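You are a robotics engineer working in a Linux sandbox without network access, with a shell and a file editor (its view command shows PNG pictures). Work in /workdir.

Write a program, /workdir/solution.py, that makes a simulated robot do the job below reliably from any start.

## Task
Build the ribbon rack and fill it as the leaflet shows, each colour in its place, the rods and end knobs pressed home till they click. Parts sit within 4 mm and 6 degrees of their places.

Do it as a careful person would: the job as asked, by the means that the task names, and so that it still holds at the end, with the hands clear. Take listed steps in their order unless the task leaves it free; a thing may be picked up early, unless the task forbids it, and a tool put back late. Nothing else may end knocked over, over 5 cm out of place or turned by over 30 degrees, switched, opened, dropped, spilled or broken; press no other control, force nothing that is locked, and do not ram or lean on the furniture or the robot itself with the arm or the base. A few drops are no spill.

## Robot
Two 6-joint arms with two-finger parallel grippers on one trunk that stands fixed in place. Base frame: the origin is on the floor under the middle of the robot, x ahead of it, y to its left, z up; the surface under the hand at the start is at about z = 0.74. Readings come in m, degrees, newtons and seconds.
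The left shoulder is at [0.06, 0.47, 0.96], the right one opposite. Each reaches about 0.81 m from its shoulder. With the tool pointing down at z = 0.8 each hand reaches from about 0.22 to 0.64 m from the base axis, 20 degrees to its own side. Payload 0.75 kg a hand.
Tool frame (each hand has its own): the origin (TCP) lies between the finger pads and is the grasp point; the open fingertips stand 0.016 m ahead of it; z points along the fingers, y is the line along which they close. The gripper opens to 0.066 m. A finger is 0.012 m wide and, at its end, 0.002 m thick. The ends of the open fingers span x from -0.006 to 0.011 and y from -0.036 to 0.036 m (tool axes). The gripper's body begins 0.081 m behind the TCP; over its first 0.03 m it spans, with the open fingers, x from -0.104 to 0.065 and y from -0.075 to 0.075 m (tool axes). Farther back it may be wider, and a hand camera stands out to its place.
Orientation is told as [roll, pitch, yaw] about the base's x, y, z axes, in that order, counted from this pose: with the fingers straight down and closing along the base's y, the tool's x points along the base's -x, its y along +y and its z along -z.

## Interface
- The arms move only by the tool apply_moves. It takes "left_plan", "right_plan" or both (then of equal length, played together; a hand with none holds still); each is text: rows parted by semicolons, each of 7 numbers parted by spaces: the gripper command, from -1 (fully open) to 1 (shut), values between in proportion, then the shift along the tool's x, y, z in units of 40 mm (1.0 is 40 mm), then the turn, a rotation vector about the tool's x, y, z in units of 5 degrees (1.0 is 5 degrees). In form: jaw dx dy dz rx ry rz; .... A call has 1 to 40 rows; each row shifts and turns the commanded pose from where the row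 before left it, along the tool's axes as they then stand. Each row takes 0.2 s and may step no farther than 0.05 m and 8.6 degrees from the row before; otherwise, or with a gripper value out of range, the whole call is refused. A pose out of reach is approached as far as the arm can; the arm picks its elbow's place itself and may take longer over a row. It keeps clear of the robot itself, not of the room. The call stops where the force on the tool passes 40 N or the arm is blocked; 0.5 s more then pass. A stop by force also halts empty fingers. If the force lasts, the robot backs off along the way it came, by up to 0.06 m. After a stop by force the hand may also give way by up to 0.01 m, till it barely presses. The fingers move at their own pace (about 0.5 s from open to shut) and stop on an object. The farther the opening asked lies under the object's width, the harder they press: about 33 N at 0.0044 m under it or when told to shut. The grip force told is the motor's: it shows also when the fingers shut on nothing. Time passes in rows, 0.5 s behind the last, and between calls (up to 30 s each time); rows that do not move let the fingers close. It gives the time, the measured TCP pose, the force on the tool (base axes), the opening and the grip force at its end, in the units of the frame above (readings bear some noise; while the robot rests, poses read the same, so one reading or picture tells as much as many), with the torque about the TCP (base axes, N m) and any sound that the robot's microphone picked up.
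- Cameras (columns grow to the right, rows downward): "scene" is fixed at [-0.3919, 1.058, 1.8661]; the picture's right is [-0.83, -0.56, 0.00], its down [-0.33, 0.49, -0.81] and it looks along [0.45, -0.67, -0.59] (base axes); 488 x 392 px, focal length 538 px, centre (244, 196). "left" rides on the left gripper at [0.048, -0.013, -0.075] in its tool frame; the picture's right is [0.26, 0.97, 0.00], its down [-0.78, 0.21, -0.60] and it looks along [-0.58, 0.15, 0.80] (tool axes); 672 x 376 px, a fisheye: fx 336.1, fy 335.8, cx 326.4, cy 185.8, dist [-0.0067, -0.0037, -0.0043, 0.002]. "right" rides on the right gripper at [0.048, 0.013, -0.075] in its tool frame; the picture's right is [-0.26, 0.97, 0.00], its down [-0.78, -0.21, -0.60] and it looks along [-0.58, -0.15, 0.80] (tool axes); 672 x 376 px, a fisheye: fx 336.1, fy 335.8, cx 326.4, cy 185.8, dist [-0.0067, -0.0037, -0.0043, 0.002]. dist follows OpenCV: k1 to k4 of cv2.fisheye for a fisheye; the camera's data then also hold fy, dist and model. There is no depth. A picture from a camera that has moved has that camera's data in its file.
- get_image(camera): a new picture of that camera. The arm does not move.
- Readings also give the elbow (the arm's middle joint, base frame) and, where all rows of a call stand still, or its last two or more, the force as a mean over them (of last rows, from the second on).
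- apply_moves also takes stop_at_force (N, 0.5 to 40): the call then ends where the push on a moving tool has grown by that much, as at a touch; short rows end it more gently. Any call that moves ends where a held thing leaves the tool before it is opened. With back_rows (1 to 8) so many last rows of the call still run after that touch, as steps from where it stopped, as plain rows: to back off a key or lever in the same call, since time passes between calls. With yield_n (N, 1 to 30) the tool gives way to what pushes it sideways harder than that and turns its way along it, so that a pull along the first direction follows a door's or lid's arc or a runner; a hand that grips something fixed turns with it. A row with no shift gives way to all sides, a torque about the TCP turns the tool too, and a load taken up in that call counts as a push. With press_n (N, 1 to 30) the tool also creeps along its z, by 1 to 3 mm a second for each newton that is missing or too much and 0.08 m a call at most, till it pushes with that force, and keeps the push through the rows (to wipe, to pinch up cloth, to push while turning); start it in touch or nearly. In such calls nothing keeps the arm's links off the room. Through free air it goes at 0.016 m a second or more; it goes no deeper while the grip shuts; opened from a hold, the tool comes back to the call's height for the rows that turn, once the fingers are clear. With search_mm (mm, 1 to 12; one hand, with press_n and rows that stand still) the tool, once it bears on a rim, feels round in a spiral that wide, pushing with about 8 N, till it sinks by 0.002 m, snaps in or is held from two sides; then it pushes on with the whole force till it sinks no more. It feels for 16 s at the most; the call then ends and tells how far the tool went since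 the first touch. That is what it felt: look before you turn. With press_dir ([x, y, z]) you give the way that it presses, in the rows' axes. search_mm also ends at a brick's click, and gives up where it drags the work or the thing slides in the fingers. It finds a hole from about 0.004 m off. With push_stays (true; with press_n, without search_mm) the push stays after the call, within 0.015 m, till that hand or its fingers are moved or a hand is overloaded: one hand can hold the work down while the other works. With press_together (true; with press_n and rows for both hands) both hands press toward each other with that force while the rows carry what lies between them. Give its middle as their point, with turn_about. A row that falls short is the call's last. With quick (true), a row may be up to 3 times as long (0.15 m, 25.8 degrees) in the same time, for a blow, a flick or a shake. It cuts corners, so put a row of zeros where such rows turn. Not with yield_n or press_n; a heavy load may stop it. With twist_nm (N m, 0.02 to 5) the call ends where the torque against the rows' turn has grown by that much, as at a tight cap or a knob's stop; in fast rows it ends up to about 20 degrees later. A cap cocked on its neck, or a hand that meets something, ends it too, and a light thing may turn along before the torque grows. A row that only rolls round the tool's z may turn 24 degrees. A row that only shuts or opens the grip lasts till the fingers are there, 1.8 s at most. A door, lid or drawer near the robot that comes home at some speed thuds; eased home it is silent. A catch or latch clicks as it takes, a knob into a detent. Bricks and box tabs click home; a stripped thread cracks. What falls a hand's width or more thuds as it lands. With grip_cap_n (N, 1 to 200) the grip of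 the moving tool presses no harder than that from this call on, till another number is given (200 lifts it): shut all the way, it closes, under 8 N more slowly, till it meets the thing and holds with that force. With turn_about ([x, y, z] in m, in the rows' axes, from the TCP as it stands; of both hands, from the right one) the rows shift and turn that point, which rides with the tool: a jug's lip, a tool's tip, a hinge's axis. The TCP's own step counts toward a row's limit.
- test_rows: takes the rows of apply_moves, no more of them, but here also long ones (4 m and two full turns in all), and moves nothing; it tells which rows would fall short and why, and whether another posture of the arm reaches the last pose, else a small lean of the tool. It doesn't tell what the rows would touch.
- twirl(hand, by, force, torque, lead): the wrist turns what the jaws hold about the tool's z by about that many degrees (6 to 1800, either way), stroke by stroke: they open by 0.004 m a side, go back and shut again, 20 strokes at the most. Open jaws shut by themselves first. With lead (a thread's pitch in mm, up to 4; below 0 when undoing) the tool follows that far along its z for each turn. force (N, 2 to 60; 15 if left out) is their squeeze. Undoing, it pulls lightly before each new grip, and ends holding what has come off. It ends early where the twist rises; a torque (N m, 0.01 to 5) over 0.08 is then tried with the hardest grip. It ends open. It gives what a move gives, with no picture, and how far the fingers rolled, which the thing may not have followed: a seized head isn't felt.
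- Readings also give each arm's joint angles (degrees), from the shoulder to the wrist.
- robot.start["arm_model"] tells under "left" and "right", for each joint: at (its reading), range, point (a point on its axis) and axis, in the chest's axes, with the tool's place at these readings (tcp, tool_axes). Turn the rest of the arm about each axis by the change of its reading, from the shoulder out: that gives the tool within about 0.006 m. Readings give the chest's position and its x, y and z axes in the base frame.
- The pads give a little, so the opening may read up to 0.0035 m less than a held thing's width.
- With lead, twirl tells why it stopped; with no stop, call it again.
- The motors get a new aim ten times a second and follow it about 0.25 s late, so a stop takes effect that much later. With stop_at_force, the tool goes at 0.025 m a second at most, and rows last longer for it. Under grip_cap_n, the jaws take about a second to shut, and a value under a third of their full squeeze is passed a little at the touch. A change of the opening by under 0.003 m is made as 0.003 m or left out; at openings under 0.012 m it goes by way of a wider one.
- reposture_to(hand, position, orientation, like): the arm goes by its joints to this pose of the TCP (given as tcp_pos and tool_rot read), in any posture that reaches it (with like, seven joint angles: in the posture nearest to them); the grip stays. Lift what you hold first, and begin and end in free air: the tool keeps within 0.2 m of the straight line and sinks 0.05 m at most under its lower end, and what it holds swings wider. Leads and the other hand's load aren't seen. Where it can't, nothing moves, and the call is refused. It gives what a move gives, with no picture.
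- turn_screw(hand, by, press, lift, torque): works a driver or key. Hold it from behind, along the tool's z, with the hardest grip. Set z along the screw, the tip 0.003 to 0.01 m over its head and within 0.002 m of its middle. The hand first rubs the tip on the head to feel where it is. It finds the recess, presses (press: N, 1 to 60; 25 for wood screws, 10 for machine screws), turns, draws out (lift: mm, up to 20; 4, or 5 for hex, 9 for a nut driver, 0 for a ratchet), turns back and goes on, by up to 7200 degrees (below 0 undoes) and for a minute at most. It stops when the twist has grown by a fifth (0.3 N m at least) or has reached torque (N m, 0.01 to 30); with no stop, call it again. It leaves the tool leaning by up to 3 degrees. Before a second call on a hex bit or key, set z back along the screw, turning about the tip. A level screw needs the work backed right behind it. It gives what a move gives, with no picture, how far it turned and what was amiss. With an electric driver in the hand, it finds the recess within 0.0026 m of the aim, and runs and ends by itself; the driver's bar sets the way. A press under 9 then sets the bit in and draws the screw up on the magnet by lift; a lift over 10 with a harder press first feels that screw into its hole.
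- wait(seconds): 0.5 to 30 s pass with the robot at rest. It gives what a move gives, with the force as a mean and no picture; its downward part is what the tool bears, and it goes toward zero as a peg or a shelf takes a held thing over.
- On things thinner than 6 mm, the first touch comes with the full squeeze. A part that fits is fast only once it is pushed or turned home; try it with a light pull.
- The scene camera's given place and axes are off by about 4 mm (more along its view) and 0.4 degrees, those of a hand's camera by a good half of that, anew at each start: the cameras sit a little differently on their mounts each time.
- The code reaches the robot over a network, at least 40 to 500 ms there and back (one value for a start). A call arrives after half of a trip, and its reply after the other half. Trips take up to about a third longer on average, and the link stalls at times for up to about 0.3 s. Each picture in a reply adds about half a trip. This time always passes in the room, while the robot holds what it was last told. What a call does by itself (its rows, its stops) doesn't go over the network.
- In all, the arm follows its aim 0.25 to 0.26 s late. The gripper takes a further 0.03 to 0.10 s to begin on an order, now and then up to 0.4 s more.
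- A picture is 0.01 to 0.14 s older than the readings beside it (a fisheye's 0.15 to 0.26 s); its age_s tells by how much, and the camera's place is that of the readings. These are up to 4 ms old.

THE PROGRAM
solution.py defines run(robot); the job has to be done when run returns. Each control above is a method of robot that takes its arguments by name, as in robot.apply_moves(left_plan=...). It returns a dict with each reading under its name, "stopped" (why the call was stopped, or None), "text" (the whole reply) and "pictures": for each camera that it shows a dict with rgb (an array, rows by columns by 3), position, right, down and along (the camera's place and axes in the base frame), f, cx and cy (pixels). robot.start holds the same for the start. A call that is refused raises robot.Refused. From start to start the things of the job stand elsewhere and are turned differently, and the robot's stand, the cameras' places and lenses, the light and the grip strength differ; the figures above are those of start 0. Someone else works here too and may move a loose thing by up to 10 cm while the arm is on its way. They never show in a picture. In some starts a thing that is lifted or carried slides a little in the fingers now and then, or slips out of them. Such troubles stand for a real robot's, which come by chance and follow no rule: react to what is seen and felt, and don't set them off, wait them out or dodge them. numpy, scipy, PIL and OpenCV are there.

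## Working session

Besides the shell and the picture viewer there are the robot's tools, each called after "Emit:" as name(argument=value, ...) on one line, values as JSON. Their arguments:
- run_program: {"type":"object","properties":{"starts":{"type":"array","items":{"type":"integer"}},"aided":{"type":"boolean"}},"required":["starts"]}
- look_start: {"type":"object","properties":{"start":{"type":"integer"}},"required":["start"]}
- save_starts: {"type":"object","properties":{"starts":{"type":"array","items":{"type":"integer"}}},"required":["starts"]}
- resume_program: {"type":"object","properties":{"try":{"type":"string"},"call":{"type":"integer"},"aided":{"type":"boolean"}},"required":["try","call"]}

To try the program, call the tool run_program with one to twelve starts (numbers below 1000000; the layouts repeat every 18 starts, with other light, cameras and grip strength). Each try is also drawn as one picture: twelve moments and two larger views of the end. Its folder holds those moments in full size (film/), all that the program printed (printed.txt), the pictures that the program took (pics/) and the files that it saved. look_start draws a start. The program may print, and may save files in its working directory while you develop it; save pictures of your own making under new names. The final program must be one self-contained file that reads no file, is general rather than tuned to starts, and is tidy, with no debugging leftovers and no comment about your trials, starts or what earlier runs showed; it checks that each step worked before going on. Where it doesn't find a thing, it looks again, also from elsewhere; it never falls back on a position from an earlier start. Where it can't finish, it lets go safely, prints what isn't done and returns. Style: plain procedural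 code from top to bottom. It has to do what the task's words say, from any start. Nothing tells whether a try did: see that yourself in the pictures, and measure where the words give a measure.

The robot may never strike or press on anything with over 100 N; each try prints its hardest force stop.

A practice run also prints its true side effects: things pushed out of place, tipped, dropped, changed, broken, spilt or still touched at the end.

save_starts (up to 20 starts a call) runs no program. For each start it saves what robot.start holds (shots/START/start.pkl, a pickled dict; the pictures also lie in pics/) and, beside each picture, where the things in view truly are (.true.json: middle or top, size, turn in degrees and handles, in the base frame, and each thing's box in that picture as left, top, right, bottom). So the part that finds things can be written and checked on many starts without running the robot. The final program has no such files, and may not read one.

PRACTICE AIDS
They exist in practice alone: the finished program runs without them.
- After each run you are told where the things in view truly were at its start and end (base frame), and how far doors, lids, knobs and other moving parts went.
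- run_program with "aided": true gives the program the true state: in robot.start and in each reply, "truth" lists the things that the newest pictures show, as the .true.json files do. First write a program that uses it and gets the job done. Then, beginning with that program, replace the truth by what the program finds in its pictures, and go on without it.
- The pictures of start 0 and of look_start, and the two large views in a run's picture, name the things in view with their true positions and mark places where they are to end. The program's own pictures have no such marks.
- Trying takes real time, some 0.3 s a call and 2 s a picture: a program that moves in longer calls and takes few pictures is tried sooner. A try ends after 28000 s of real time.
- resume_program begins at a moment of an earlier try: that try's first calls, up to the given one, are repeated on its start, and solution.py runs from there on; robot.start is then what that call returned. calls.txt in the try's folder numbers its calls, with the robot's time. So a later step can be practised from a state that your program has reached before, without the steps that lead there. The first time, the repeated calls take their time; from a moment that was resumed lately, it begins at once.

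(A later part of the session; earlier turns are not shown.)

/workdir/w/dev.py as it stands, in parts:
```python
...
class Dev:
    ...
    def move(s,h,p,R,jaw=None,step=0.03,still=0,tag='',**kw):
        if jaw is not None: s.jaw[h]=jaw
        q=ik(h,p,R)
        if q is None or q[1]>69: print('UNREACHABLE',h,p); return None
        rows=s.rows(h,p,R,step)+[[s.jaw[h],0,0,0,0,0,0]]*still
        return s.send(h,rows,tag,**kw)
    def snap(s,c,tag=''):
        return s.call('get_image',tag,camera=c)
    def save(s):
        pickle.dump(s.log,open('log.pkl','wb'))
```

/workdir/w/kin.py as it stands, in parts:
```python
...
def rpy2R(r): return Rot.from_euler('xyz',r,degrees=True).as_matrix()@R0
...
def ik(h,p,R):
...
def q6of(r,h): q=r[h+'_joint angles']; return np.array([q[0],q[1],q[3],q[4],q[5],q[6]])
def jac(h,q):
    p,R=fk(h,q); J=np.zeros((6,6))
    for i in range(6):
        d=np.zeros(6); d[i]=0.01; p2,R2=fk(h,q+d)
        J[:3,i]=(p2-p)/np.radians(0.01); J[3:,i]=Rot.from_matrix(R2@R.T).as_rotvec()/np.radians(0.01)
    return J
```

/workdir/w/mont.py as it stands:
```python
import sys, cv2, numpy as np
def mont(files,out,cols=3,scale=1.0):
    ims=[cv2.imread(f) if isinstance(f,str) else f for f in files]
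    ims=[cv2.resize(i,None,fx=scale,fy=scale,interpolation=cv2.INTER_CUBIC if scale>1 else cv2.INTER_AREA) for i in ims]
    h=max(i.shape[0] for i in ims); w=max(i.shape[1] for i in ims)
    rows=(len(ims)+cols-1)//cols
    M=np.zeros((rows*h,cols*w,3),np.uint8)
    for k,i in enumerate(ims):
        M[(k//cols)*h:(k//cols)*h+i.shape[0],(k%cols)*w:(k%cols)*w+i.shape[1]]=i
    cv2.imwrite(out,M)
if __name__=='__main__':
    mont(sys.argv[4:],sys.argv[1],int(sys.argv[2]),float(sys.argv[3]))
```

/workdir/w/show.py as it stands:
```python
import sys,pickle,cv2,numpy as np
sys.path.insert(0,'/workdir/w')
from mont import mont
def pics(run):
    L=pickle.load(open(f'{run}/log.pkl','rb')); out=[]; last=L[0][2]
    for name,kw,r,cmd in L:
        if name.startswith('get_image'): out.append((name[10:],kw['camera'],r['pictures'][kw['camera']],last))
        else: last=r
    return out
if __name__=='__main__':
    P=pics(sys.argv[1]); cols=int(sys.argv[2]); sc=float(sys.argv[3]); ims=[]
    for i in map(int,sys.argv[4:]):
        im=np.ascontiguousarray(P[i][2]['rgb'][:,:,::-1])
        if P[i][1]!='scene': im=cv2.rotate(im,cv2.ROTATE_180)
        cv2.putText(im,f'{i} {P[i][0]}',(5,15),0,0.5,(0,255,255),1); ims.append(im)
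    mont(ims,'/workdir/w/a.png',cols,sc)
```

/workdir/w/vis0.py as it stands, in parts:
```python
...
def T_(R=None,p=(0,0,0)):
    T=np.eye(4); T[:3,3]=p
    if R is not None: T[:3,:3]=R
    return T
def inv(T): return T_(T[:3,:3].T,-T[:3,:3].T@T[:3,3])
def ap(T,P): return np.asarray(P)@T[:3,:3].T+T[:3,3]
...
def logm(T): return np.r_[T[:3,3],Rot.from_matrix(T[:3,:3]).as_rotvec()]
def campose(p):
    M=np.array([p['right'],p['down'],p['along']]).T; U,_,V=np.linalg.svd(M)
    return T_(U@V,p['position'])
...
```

View /workdir/w/a.png

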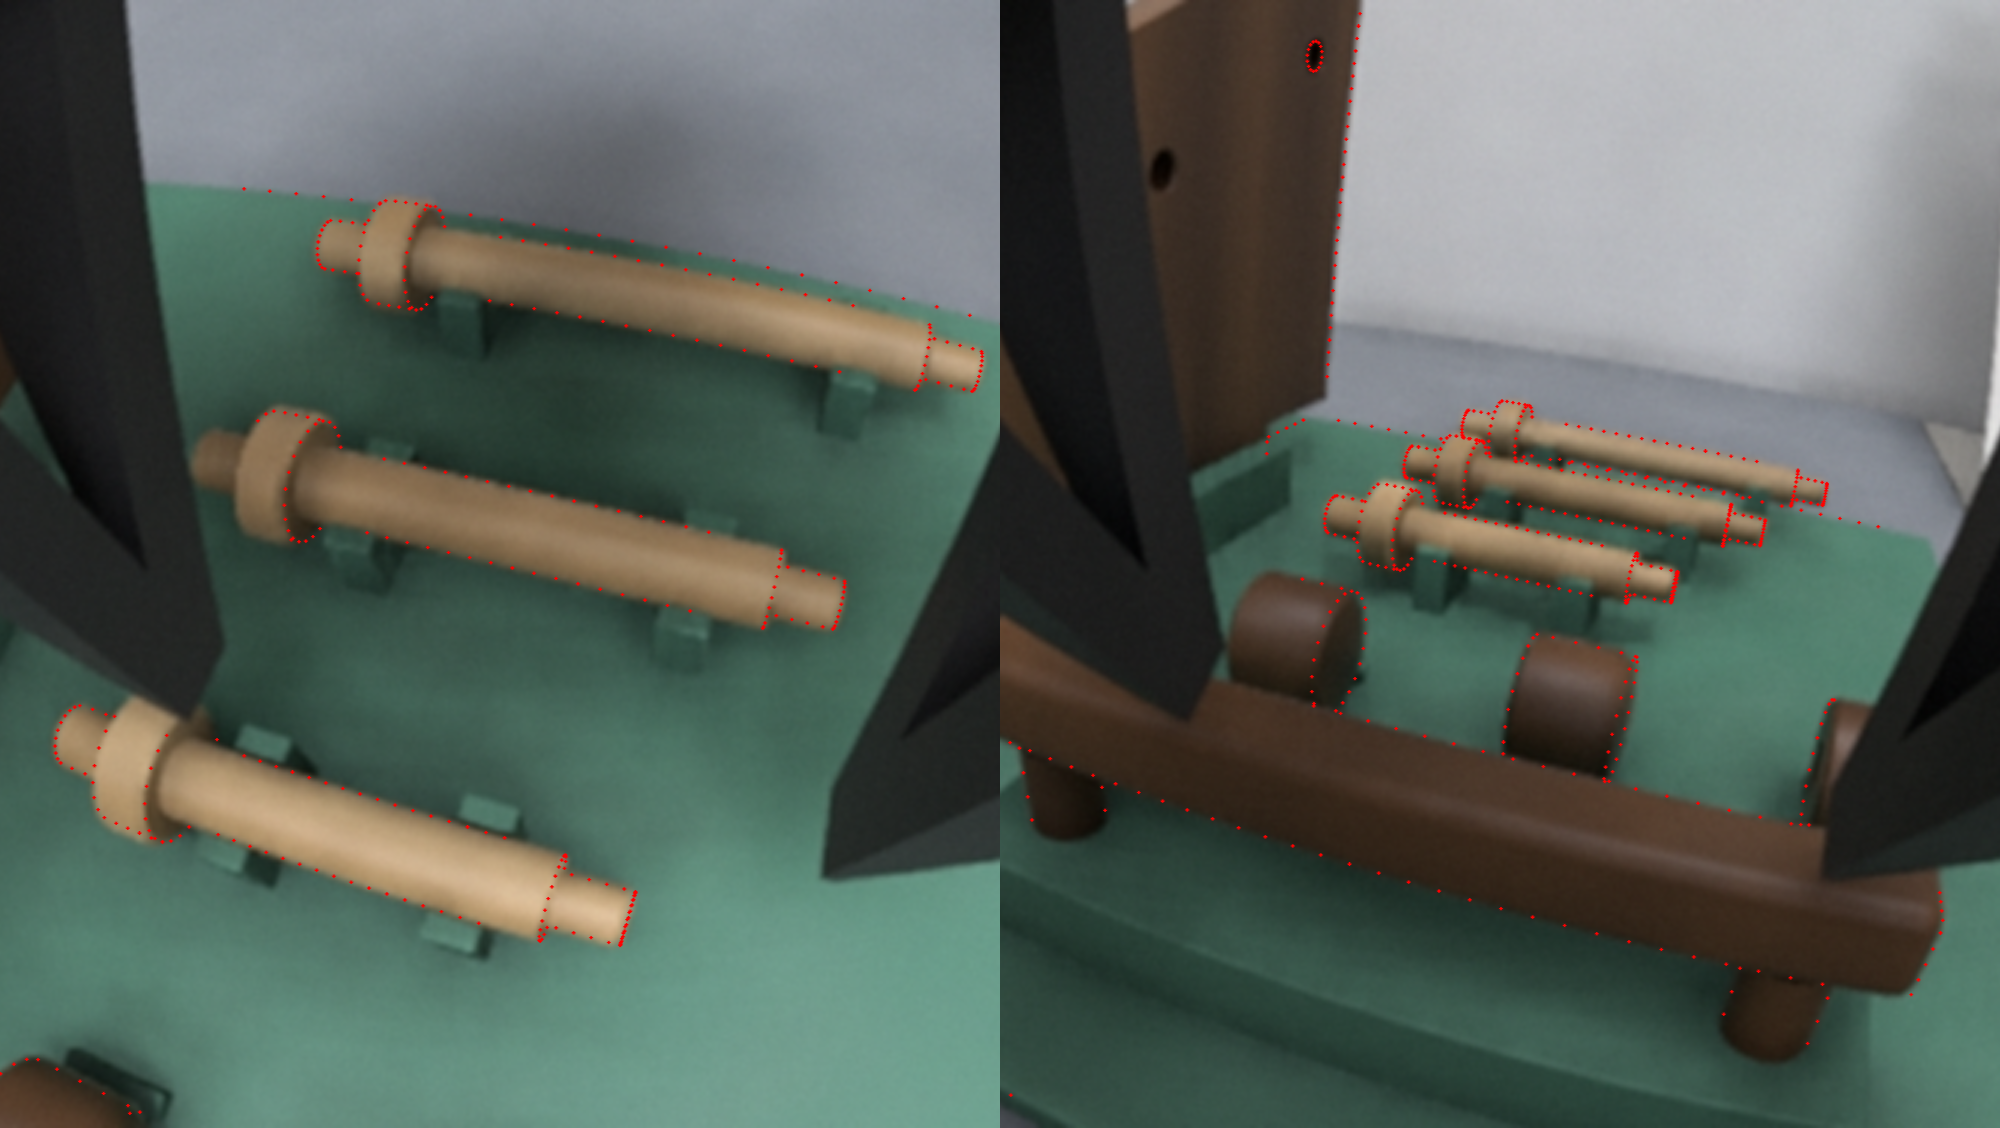

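```bash
cd /workdir
python3 - <<'E'
import sys,pickle; sys.path.insert(0,'/workdir/w')
from vis0 import *; from kin import *; from show import pics
np.set_printoptions(precision=2,suppress=True,linewidth=170)
L=pickle.load(open('/workdir/runs/004_start7/log.pkl','rb'))
for h in ['left','right']:
    X=[];Y=[]
    for name,kw,r,cmd in L:
        if h+'_plan' in kw:
            qc=ik(h,*cmd[h]); qm=ik(h,r[h+'_tcp_pos'],rpy2R(r[h+'_tool_rot']))
            tau=jac(h,qm).T@np.r_[r[h+'_wrist_force'],r[h+'_wrist_torque']]
            X.append(qc-qm);Y.append(tau)
            if h=='left' or 20<len(X)<62 and len(X)%2: print(h[0],name[12:18].ljust(6),qm.round(0),qc-qm,tau)
    X=np.array(X);Y=np.array(Y)
    for j in range(6): print(j,np.polyfit(X[:,j],Y[:,j],1),np.corrcoef(X[:,j],Y[:,j])[0,1].round(2))
# error model fit
g,Tc=pickle.load(open('/workdir/w/ba7.pkl','rb')); PP=pics('/workdir/runs/004_start7')[:29]
for h in ['left','right']:
    A=[];b=[]
    for x,T in zip(PP,Tc):
        if x[1]!=h: continue
        E=T@inv(campose(x[2])); tcp=np.array(x[3][h+'_tcp_pos']); R=rpy2R(x[3][h+'_tool_rot']); q=q6of(x[3],h)
        J=jac(h,q); b.append(np.r_[(ap(E,tcp)-tcp)*1000,np.degrees(logm(E)[3:])])
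        S=np.diag([1000]*3+[57.3]*3); B=np.zeros((6,6));B[:3,:3]=R;B[3:,3:]=R
        A.append(np.hstack([S@J/57.3,B,np.eye(6),(S@J/57.3)*J[2]/0.3]))
    A=np.array(A);b=np.array(b); W=np.array([1,1,1,4,4,4.])
    for nm,idx in [('joint+tool',list(range(12))),('+world',list(range(18))),('+grav',list(range(24))),('joint+tool+grav',list(range(12))+list(range(18,24)))]:
        M=(A[:,:,idx]*W[None,:,None]).reshape(-1,len(idx)); y=(b*W).ravel(); th=np.linalg.solve(M.T@M+0.05*np.eye(len(idx)),M.T@y)
        print(h,nm,'rms',(b-A[:,:,idx]@th).std(0),'\n   ',th)
E
python3 w/show.py runs/004_start7 2 1.3 29 30 31 32
```

```text
l mat hi [45.  6. 95.  0. 80. 45.] [-0.01 -0.69 -0.02 -0.22  0.07  0.04] [ 0.19 -0.07 -1.91  0.08 -1.2   0.02]
l mat hi [36. 26. 68.  6. 93. 36.] [ 0.11  0.83 -0.73 -0.48  0.38  0.16] [ 0.02  0.85  2.45 -0.14  1.52  0.01]
l up1    [ 43.  28.  65.   0.  87. 103.] [ 0.17  0.88 -0.62 -0.25 -0.01  0.29] [0.24 0.6  1.61 0.13 1.15 0.  ]
l up2    [ 45.  46.  50. -13.  97. 135.] [ 0.27  0.9  -0.65 -0.64  0.39  0.23] [-0.56  2.06  3.16  0.2   1.94 -0.02]
l up3    [ 48.  59.  42. -23. 105. 137.] [ 0.21  0.89 -0.56 -0.5   0.44  0.33] [-1.13  0.86  2.42  0.06  2.17 -0.02]
l up4    [ 41.  59.  39. -26. 105. 129.] [-0.15 -0.27 -0.16 -0.81  0.27 -0.02] [-0.38  1.4   2.17  0.35  1.65 -0.05]
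l up5    [ 48.  43.  74. -22.  91. 143.] [ 0.21 -1.29  0.28 -0.25  0.12  0.35] [ 0.88 -0.08 -2.09 -0.09 -1.59 -0.01]
l knob   [ 43.  33.  89.   0.  59. 104.] [-0.14 -1.14  0.1  -0.16  0.04 -0.26] [-0.07  0.24 -1.51 -0.06 -1.1   0.01]
l knob   [42. 33. 93.  0. 55. 41.] [-0.17 -1.13  0.79 -0.35 -0.74 -0.06] [ 0.2  -0.04 -1.59  0.12 -1.02  0.01]
l rods   [32. 44. 71.  6. 74. 30.] [ 0.04  0.95 -0.71 -0.56  0.07  0.57] [0.5  0.83 2.37 0.04 1.47 0.03]
l rods   [30. 54. 51.  5. 83. 28.] [ 0.01  0.79 -0.78 -0.48  0.25  0.36] [0.46 1.62 2.94 0.09 2.01 0.  ]
l rods   [ 35.  40.  86. -17.  41.  47.] [ 0.12 -1.42  0.23 -0.61 -0.05  0.16] [-0.03 -0.17 -2.2  -0.18 -1.3   0.03]
l bar    [ 42.  25. 103.   8.  60.  38.] [ 0.09 -0.94  0.22 -0.12  0.37 -0.06] [-0.15  0.34 -1.9  -0.   -1.52 -0.01]
l bar    [ 61.  17. 127. -55.  32. 109.] [ 0.34 -0.05  0.46 -0.46 -0.12  0.6 ] [ 0.2   0.06 -1.31 -0.17 -0.55  0.05]
l bar    [ 58.  32.  91. -15.  64. 125.] [ 0.01  1.09 -0.64  0.01  0.17  0.2 ] [-0.09  0.51  2.44  0.15  1.43 -0.07]
l knob b [43. 27. 97.  0. 57. -7.] [-0.11 -0.72 -0.37 -0.32 -0.05 -0.14] [0.07 1.2  1.51 0.01 0.49 0.02]
l base   [52. 38. 63.  0. 79.  3.] [ 0.2   0.85 -0.41 -0.19 -0.13  0.04] [ 0.06  1.26  2.9   0.02  1.87 -0.04]
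l slot   [52. 49. 57.  0. 74.  3.] [-0.19  0.84 -0.36 -0.11 -0.58 -0.35] [0.12 0.52 2.38 0.06 2.04 0.02]
l slot   [56. 49. 62. -9. 65. 59.] [ 0.11 -1.52  0.27 -0.1  -0.23  0.08] [ 0.59  0.3  -1.04  0.1  -1.1  -0.02]
l slot   [ 61.  48.  65. -10.  63.  66.] [ 0.16 -1.84  0.96 -0.21 -0.75  0.13] [ 0.4  -0.22 -2.51  0.02 -1.95 -0.02]
l base   [61. 41. 42. -9. 94. 61.] [ 0.04 -0.62 -0.05  0.14 -0.22 -0.35] [-0.21  1.39  1.96  0.05  1.32  0.02]
l        [ 35. -12. 105.   0.  87.  36.] [-0.03 -0.45  0.35 -0.22  0.14 -0.22] [ 0.09 -0.16 -1.95  0.05 -1.28 -0.01]
0 [-0.08  0.07] -0.03
1 [0.39 0.68] 0.59
2 [-3.71  0.07] -0.88
3 [-0.05  0.02] -0.09
4 [1.41 0.3 ] 0.32
5 [ 0.01 -0.  ] 0.06
r fr     [ 47.  36.  71. -13.  65.  51.] [ 0.03 -2.06  0.63  0.46 -0.38  0.05] [ 0.16 -0.79 -2.48 -0.15 -1.54 -0.02]
r fr     [ 47.  35.  73. -13.  64.  52.] [ 0.08 -2.29  0.59  0.43 -0.39  0.06] [ 0.25 -0.42 -2.22 -0.1  -1.51  0.01]
r fr     [ 48.  35.  74. -13.  64.  53.] [ 0.13 -2.28  0.57  0.4  -0.38  0.12] [ 0.43 -0.27 -2.43 -0.01 -1.71  0.03]
r fr     [ 48.  34.  75. -13.  63.  53.] [-0.33 -1.45 -0.47  0.62  0.07 -0.48] [0.4  1.62 1.76 0.31 0.61 0.  ]
r fr     [ 48.  34.  73. -13.  64.  53.] [-0.03 -0.15 -0.42  0.68  0.16 -0.25] [-0.08  0.79  2.14  0.15  1.27 -0.03]
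r fr     [ 48.  34.  71. -13.  65.  53.] [ 0.03  0.06 -0.37  0.64  0.08 -0.02] [-0.33  0.54  2.29  0.04  1.53 -0.04]
r fr     [ 49.  35.  70. -13.  65.  53.] [ 0.1   0.14 -0.54  0.63  0.18  0.04] [-0.42  1.04  2.41  0.03  1.43 -0.03]
r fr     [ 49.  36.  68. -13.  66.  53.] [-0.19 -0.38  0.34  0.64 -0.24 -0.16] [-0.32 -1.09 -1.45 -0.24 -0.63  0.02]
r fr     [ 49.  36.  70. -13.  66.  53.] [-0.32 -1.43  0.71  0.67 -0.52 -0.44] [ 0.56 -0.42 -1.59 -0.02 -1.04 -0.03]
r fr     [ 48.  36.  71. -13.  65.  53.] [-0.39 -2.28  0.79  0.62 -0.57 -0.44] [-0.01 -0.34 -2.23 -0.24 -1.53  0.  ]
r fr     [ 48.  35.  73. -13.  64.  53.] [-0.29 -2.19  0.47  0.65 -0.33 -0.41] [ 0.25 -0.51 -2.26 -0.13 -1.49  0.02]
r fr     [ 47.  34.  75. -13.  63.  52.] [-0.29 -2.17  0.53  0.74 -0.48 -0.44] [ 0.55  0.17 -2.    0.   -1.54  0.02]
r fr     [ 47.  33.  75. -13.  63.  52.] [ 0.07 -1.17 -0.33  0.67  0.1  -0.04] [-0.31  1.53  1.78  0.04  0.68 -0.05]
r fr     [ 47.  33.  73. -13.  64.  52.] [ 0.13 -0.5  -0.12  0.61 -0.02  0.03] [-0.19  0.81  1.69  0.09  0.9  -0.02]
r fr     [ 48.  33.  73. -13.  65.  52.] [ 0.01 -0.78 -0.54  0.71  0.15 -0.26] [ 0.11  1.26  1.63  0.17  0.66 -0.03]
r fr     [ 48.  33.  72. -13.  66.  52.] [-0.03 -1.16 -0.12  0.7  -0.06 -0.37] [-0.57  1.23  1.73 -0.02  0.8   0.03]
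r fr     [ 48.  33.  71. -13.  67.  52.] [-0.01 -1.27  0.26  0.63 -0.6  -0.26] [-0.21  0.69  0.78 -0.02  0.4   0.02]
r fr     [ 48.  33.  71. -13.  66.  52.] [-0.07 -0.95  0.83  0.58 -0.54 -0.04] [-0.19 -0.63 -1.25 -0.2  -0.63 -0.02]
r fr     [ 48.  33.  72. -13.  65.  52.] [-0.08 -0.62  0.52  0.52 -0.49 -0.03] [-0.05 -0.81 -1.52 -0.14 -0.77  0.01]
r fr     [ 48.  33.  73. -13.  64.  52.] [-0.07 -0.31  0.72  0.47 -0.51  0.  ] [ 0.07 -1.27 -1.25 -0.13 -0.36  0.  ]
r fr     [ 48.  33.  74. -13.  63.  52.] [-0.08  0.03  0.47  0.5  -0.48 -0.11] [ 0.42 -1.52 -1.41  0.02 -0.38 -0.  ]
0 [-0.95 -0.13] -0.43
1 [0.07 0.23] 0.07
2 [-3.54  0.51] -0.93
3 [ 0.15 -0.09] 0.23
4 [2.84 0.51] 0.77
5 [-0.01 -0.  ] -0.13
left joint+tool rms [0.81 0.76 0.61 0.13 0.14 0.1 ] 
    [ 0.56  0.64 -0.7  -1.66  0.62  0.5  -3.24 -2.85 -2.64 -0.33 -0.05 -0.39]
left +world rms [0.44 0.36 0.55 0.09 0.13 0.07] 
    [ 0.56  0.28  0.02 -1.63  0.4   0.4  -2.76 -2.   -0.03 -0.23 -0.   -0.21  2.31 -2.62  2.91  0.03 -0.17  0.31]
left +grav rms [0.42 0.34 0.51 0.11 0.12 0.06] 
    [ 0.56 -0.05  0.16 -1.58  0.35  0.41 -2.7  -1.95 -0.71 -0.28  0.05 -0.21  2.37 -2.48  1.54  0.08 -0.16  0.29  0.   -0.14  0.11  0.53  0.47  0.  ]
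left joint+tool+grav rms [0.7  0.67 0.58 0.15 0.14 0.07] 
    [ 0.56  0.76 -0.68 -1.58  0.43  0.55 -2.98 -2.38 -3.05 -0.45  0.03 -0.33  0.    0.05  0.02  1.42  0.73  0.  ]
right joint+tool rms [1.86 0.23 0.97 0.24 0.19 0.06] 
    [-1.64  0.13 -0.38  2.68  1.79 -2.   -1.17 -0.33 -0.41 -0.27  0.11 -2.02]
right +world rms [0.6  0.21 0.61 0.09 0.14 0.07] 
    [-0.79 -0.38  0.05  2.54  1.46 -1.49 -0.91  0.39 -0.89 -0.06 -0.09 -1.61  4.13 -4.76 -1.98  0.05  0.65  0.02]
right +grav rms [0.52 0.21 0.51 0.11 0.16 0.06] 
    [-0.84 -0.04  0.03  2.6   1.52 -1.49 -0.85  0.43 -0.44 -0.04 -0.1  -1.61  3.79 -4.83 -1.18  0.05  0.58  0.1   0.    0.16  0.11 -0.13 -0.47  0.  ]
right joint+tool+grav rms [1.46 0.51 0.5  0.25 0.21 0.12] 
    [-1.64  1.05 -1.2   2.93  1.83 -2.09 -1.67 -1.15 -0.6  -0.06 -0.07 -2.04  0.    0.67 -0.94  1.73 -1.63  0.  ]
```

View /workdir/w/a.png

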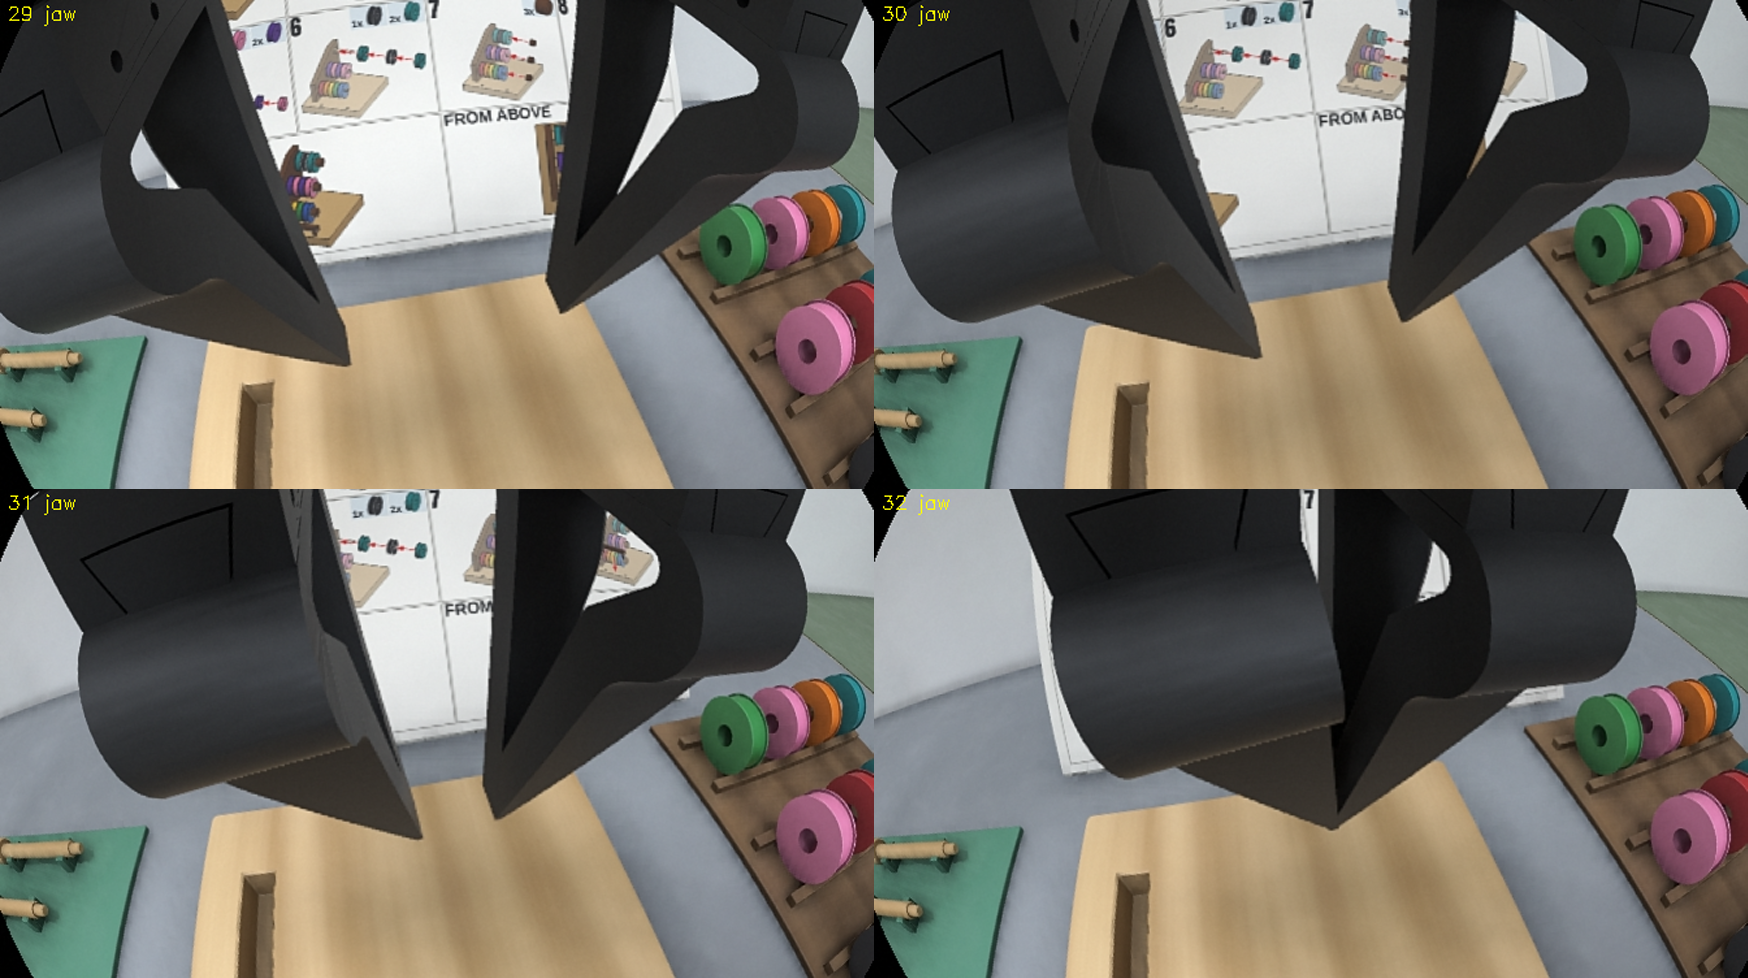

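```bash
cd /workdir
python3 - <<'E'
import sys,pickle; sys.path.insert(0,'/workdir/w')
from vis0 import *; from kin import *; from show import pics
np.set_printoptions(precision=4,suppress=True,linewidth=170)
PP=pics('/workdir/runs/004_start7')
for h in['left','right']:
    M=np.array([logm(inv(T_(rpy2R(x[3][h+'_tool_rot']),x[3][h+'_tcp_pos']))@campose(x[2])) for x in PP if x[1]==h]); print(h,M.mean(0),M.std(0))
    M=[]
    for s in range(18):
        d=pickle.load(open(f'/workdir/shots/{s}/start.pkl','rb')); M.append(logm(inv(T_(rpy2R(d[h+'_tool_rot']),d[h+'_tcp_pos']))@campose(d['pictures'][h])))
    print(h,np.mean(M,0),np.std(M,0))
E
cat > w/e3.py <<'E'
def run(robot):
    D=Dev(robot)
    def view(h,p,rpy,tag):
        if D.move(h,p,rpy2R(rpy),still=2,tag=tag): D.snap(h,tag)
    try:
        D.move('right',[0.3,-0.40,1.10],rpy2R([0,0,0]))
        view('left',[0.36,0.27,1.12],[0,15,0],'mat')
        view('left',[0.42,0.27,1.10],[0,25,0],'mat')
        view('left',[0.40,0.12,1.06],[0,15,-20],'base')
        view('left',[0.36,0.08,1.08],[-15,10,-50],'base')
        D.move('left',[0.3,0.35,1.10],rpy2R([0,0,0]))
        view('right',[0.36,-0.40,1.12],[0,15,0],'tray')
        view('right',[0.42,-0.38,1.10],[0,25,0],'tray')
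        view('right',[0.40,-0.12,1.06],[0,15,20],'base')
        view('right',[0.36,-0.08,1.08],[15,10,50],'base')
        if abs(robot.start['left_tcp_pos'][1]-0.0445)<0.001:
            D.move('right',[0.33,-0.17,0.98],rpy2R([0,-75,90]),still=2)
            for yaw,jaw in [(0,-1),(45,-1),(90,-1),(90,0.5),(0,0.5),(-45,0.5),(-90,0.5),(-90,-1)]:
                D.move('left',[0.33,0.03,0.95],rpy2R([0,0,yaw]),jaw=jaw,still=4); D.snap('right','hand'); D.snap('left','hand')
            D.snap('scene')
    finally: D.save()
E
cat w/kin.py w/dev.py w/e3.py > solution.py
```

```text
left [ 0.0479 -0.0124 -0.0738 -0.5434 -0.4198  1.2647] [0.0003 0.0002 0.0001 0.0009 0.0007 0.0008]
left [ 0.0476 -0.0127 -0.0738 -0.5434 -0.4182  1.2641] [0.0002 0.0003 0.0002 0.001  0.0012 0.001 ]
right [ 0.0477  0.0131 -0.0754 -0.4481 -0.5837  1.7595] [0.0003 0.0002 0.0002 0.0007 0.0008 0.0003]
right [ 0.0477  0.0126 -0.0753 -0.448  -0.5824  1.7592] [0.0004 0.0003 0.0002 0.0013 0.0012 0.0009]
```

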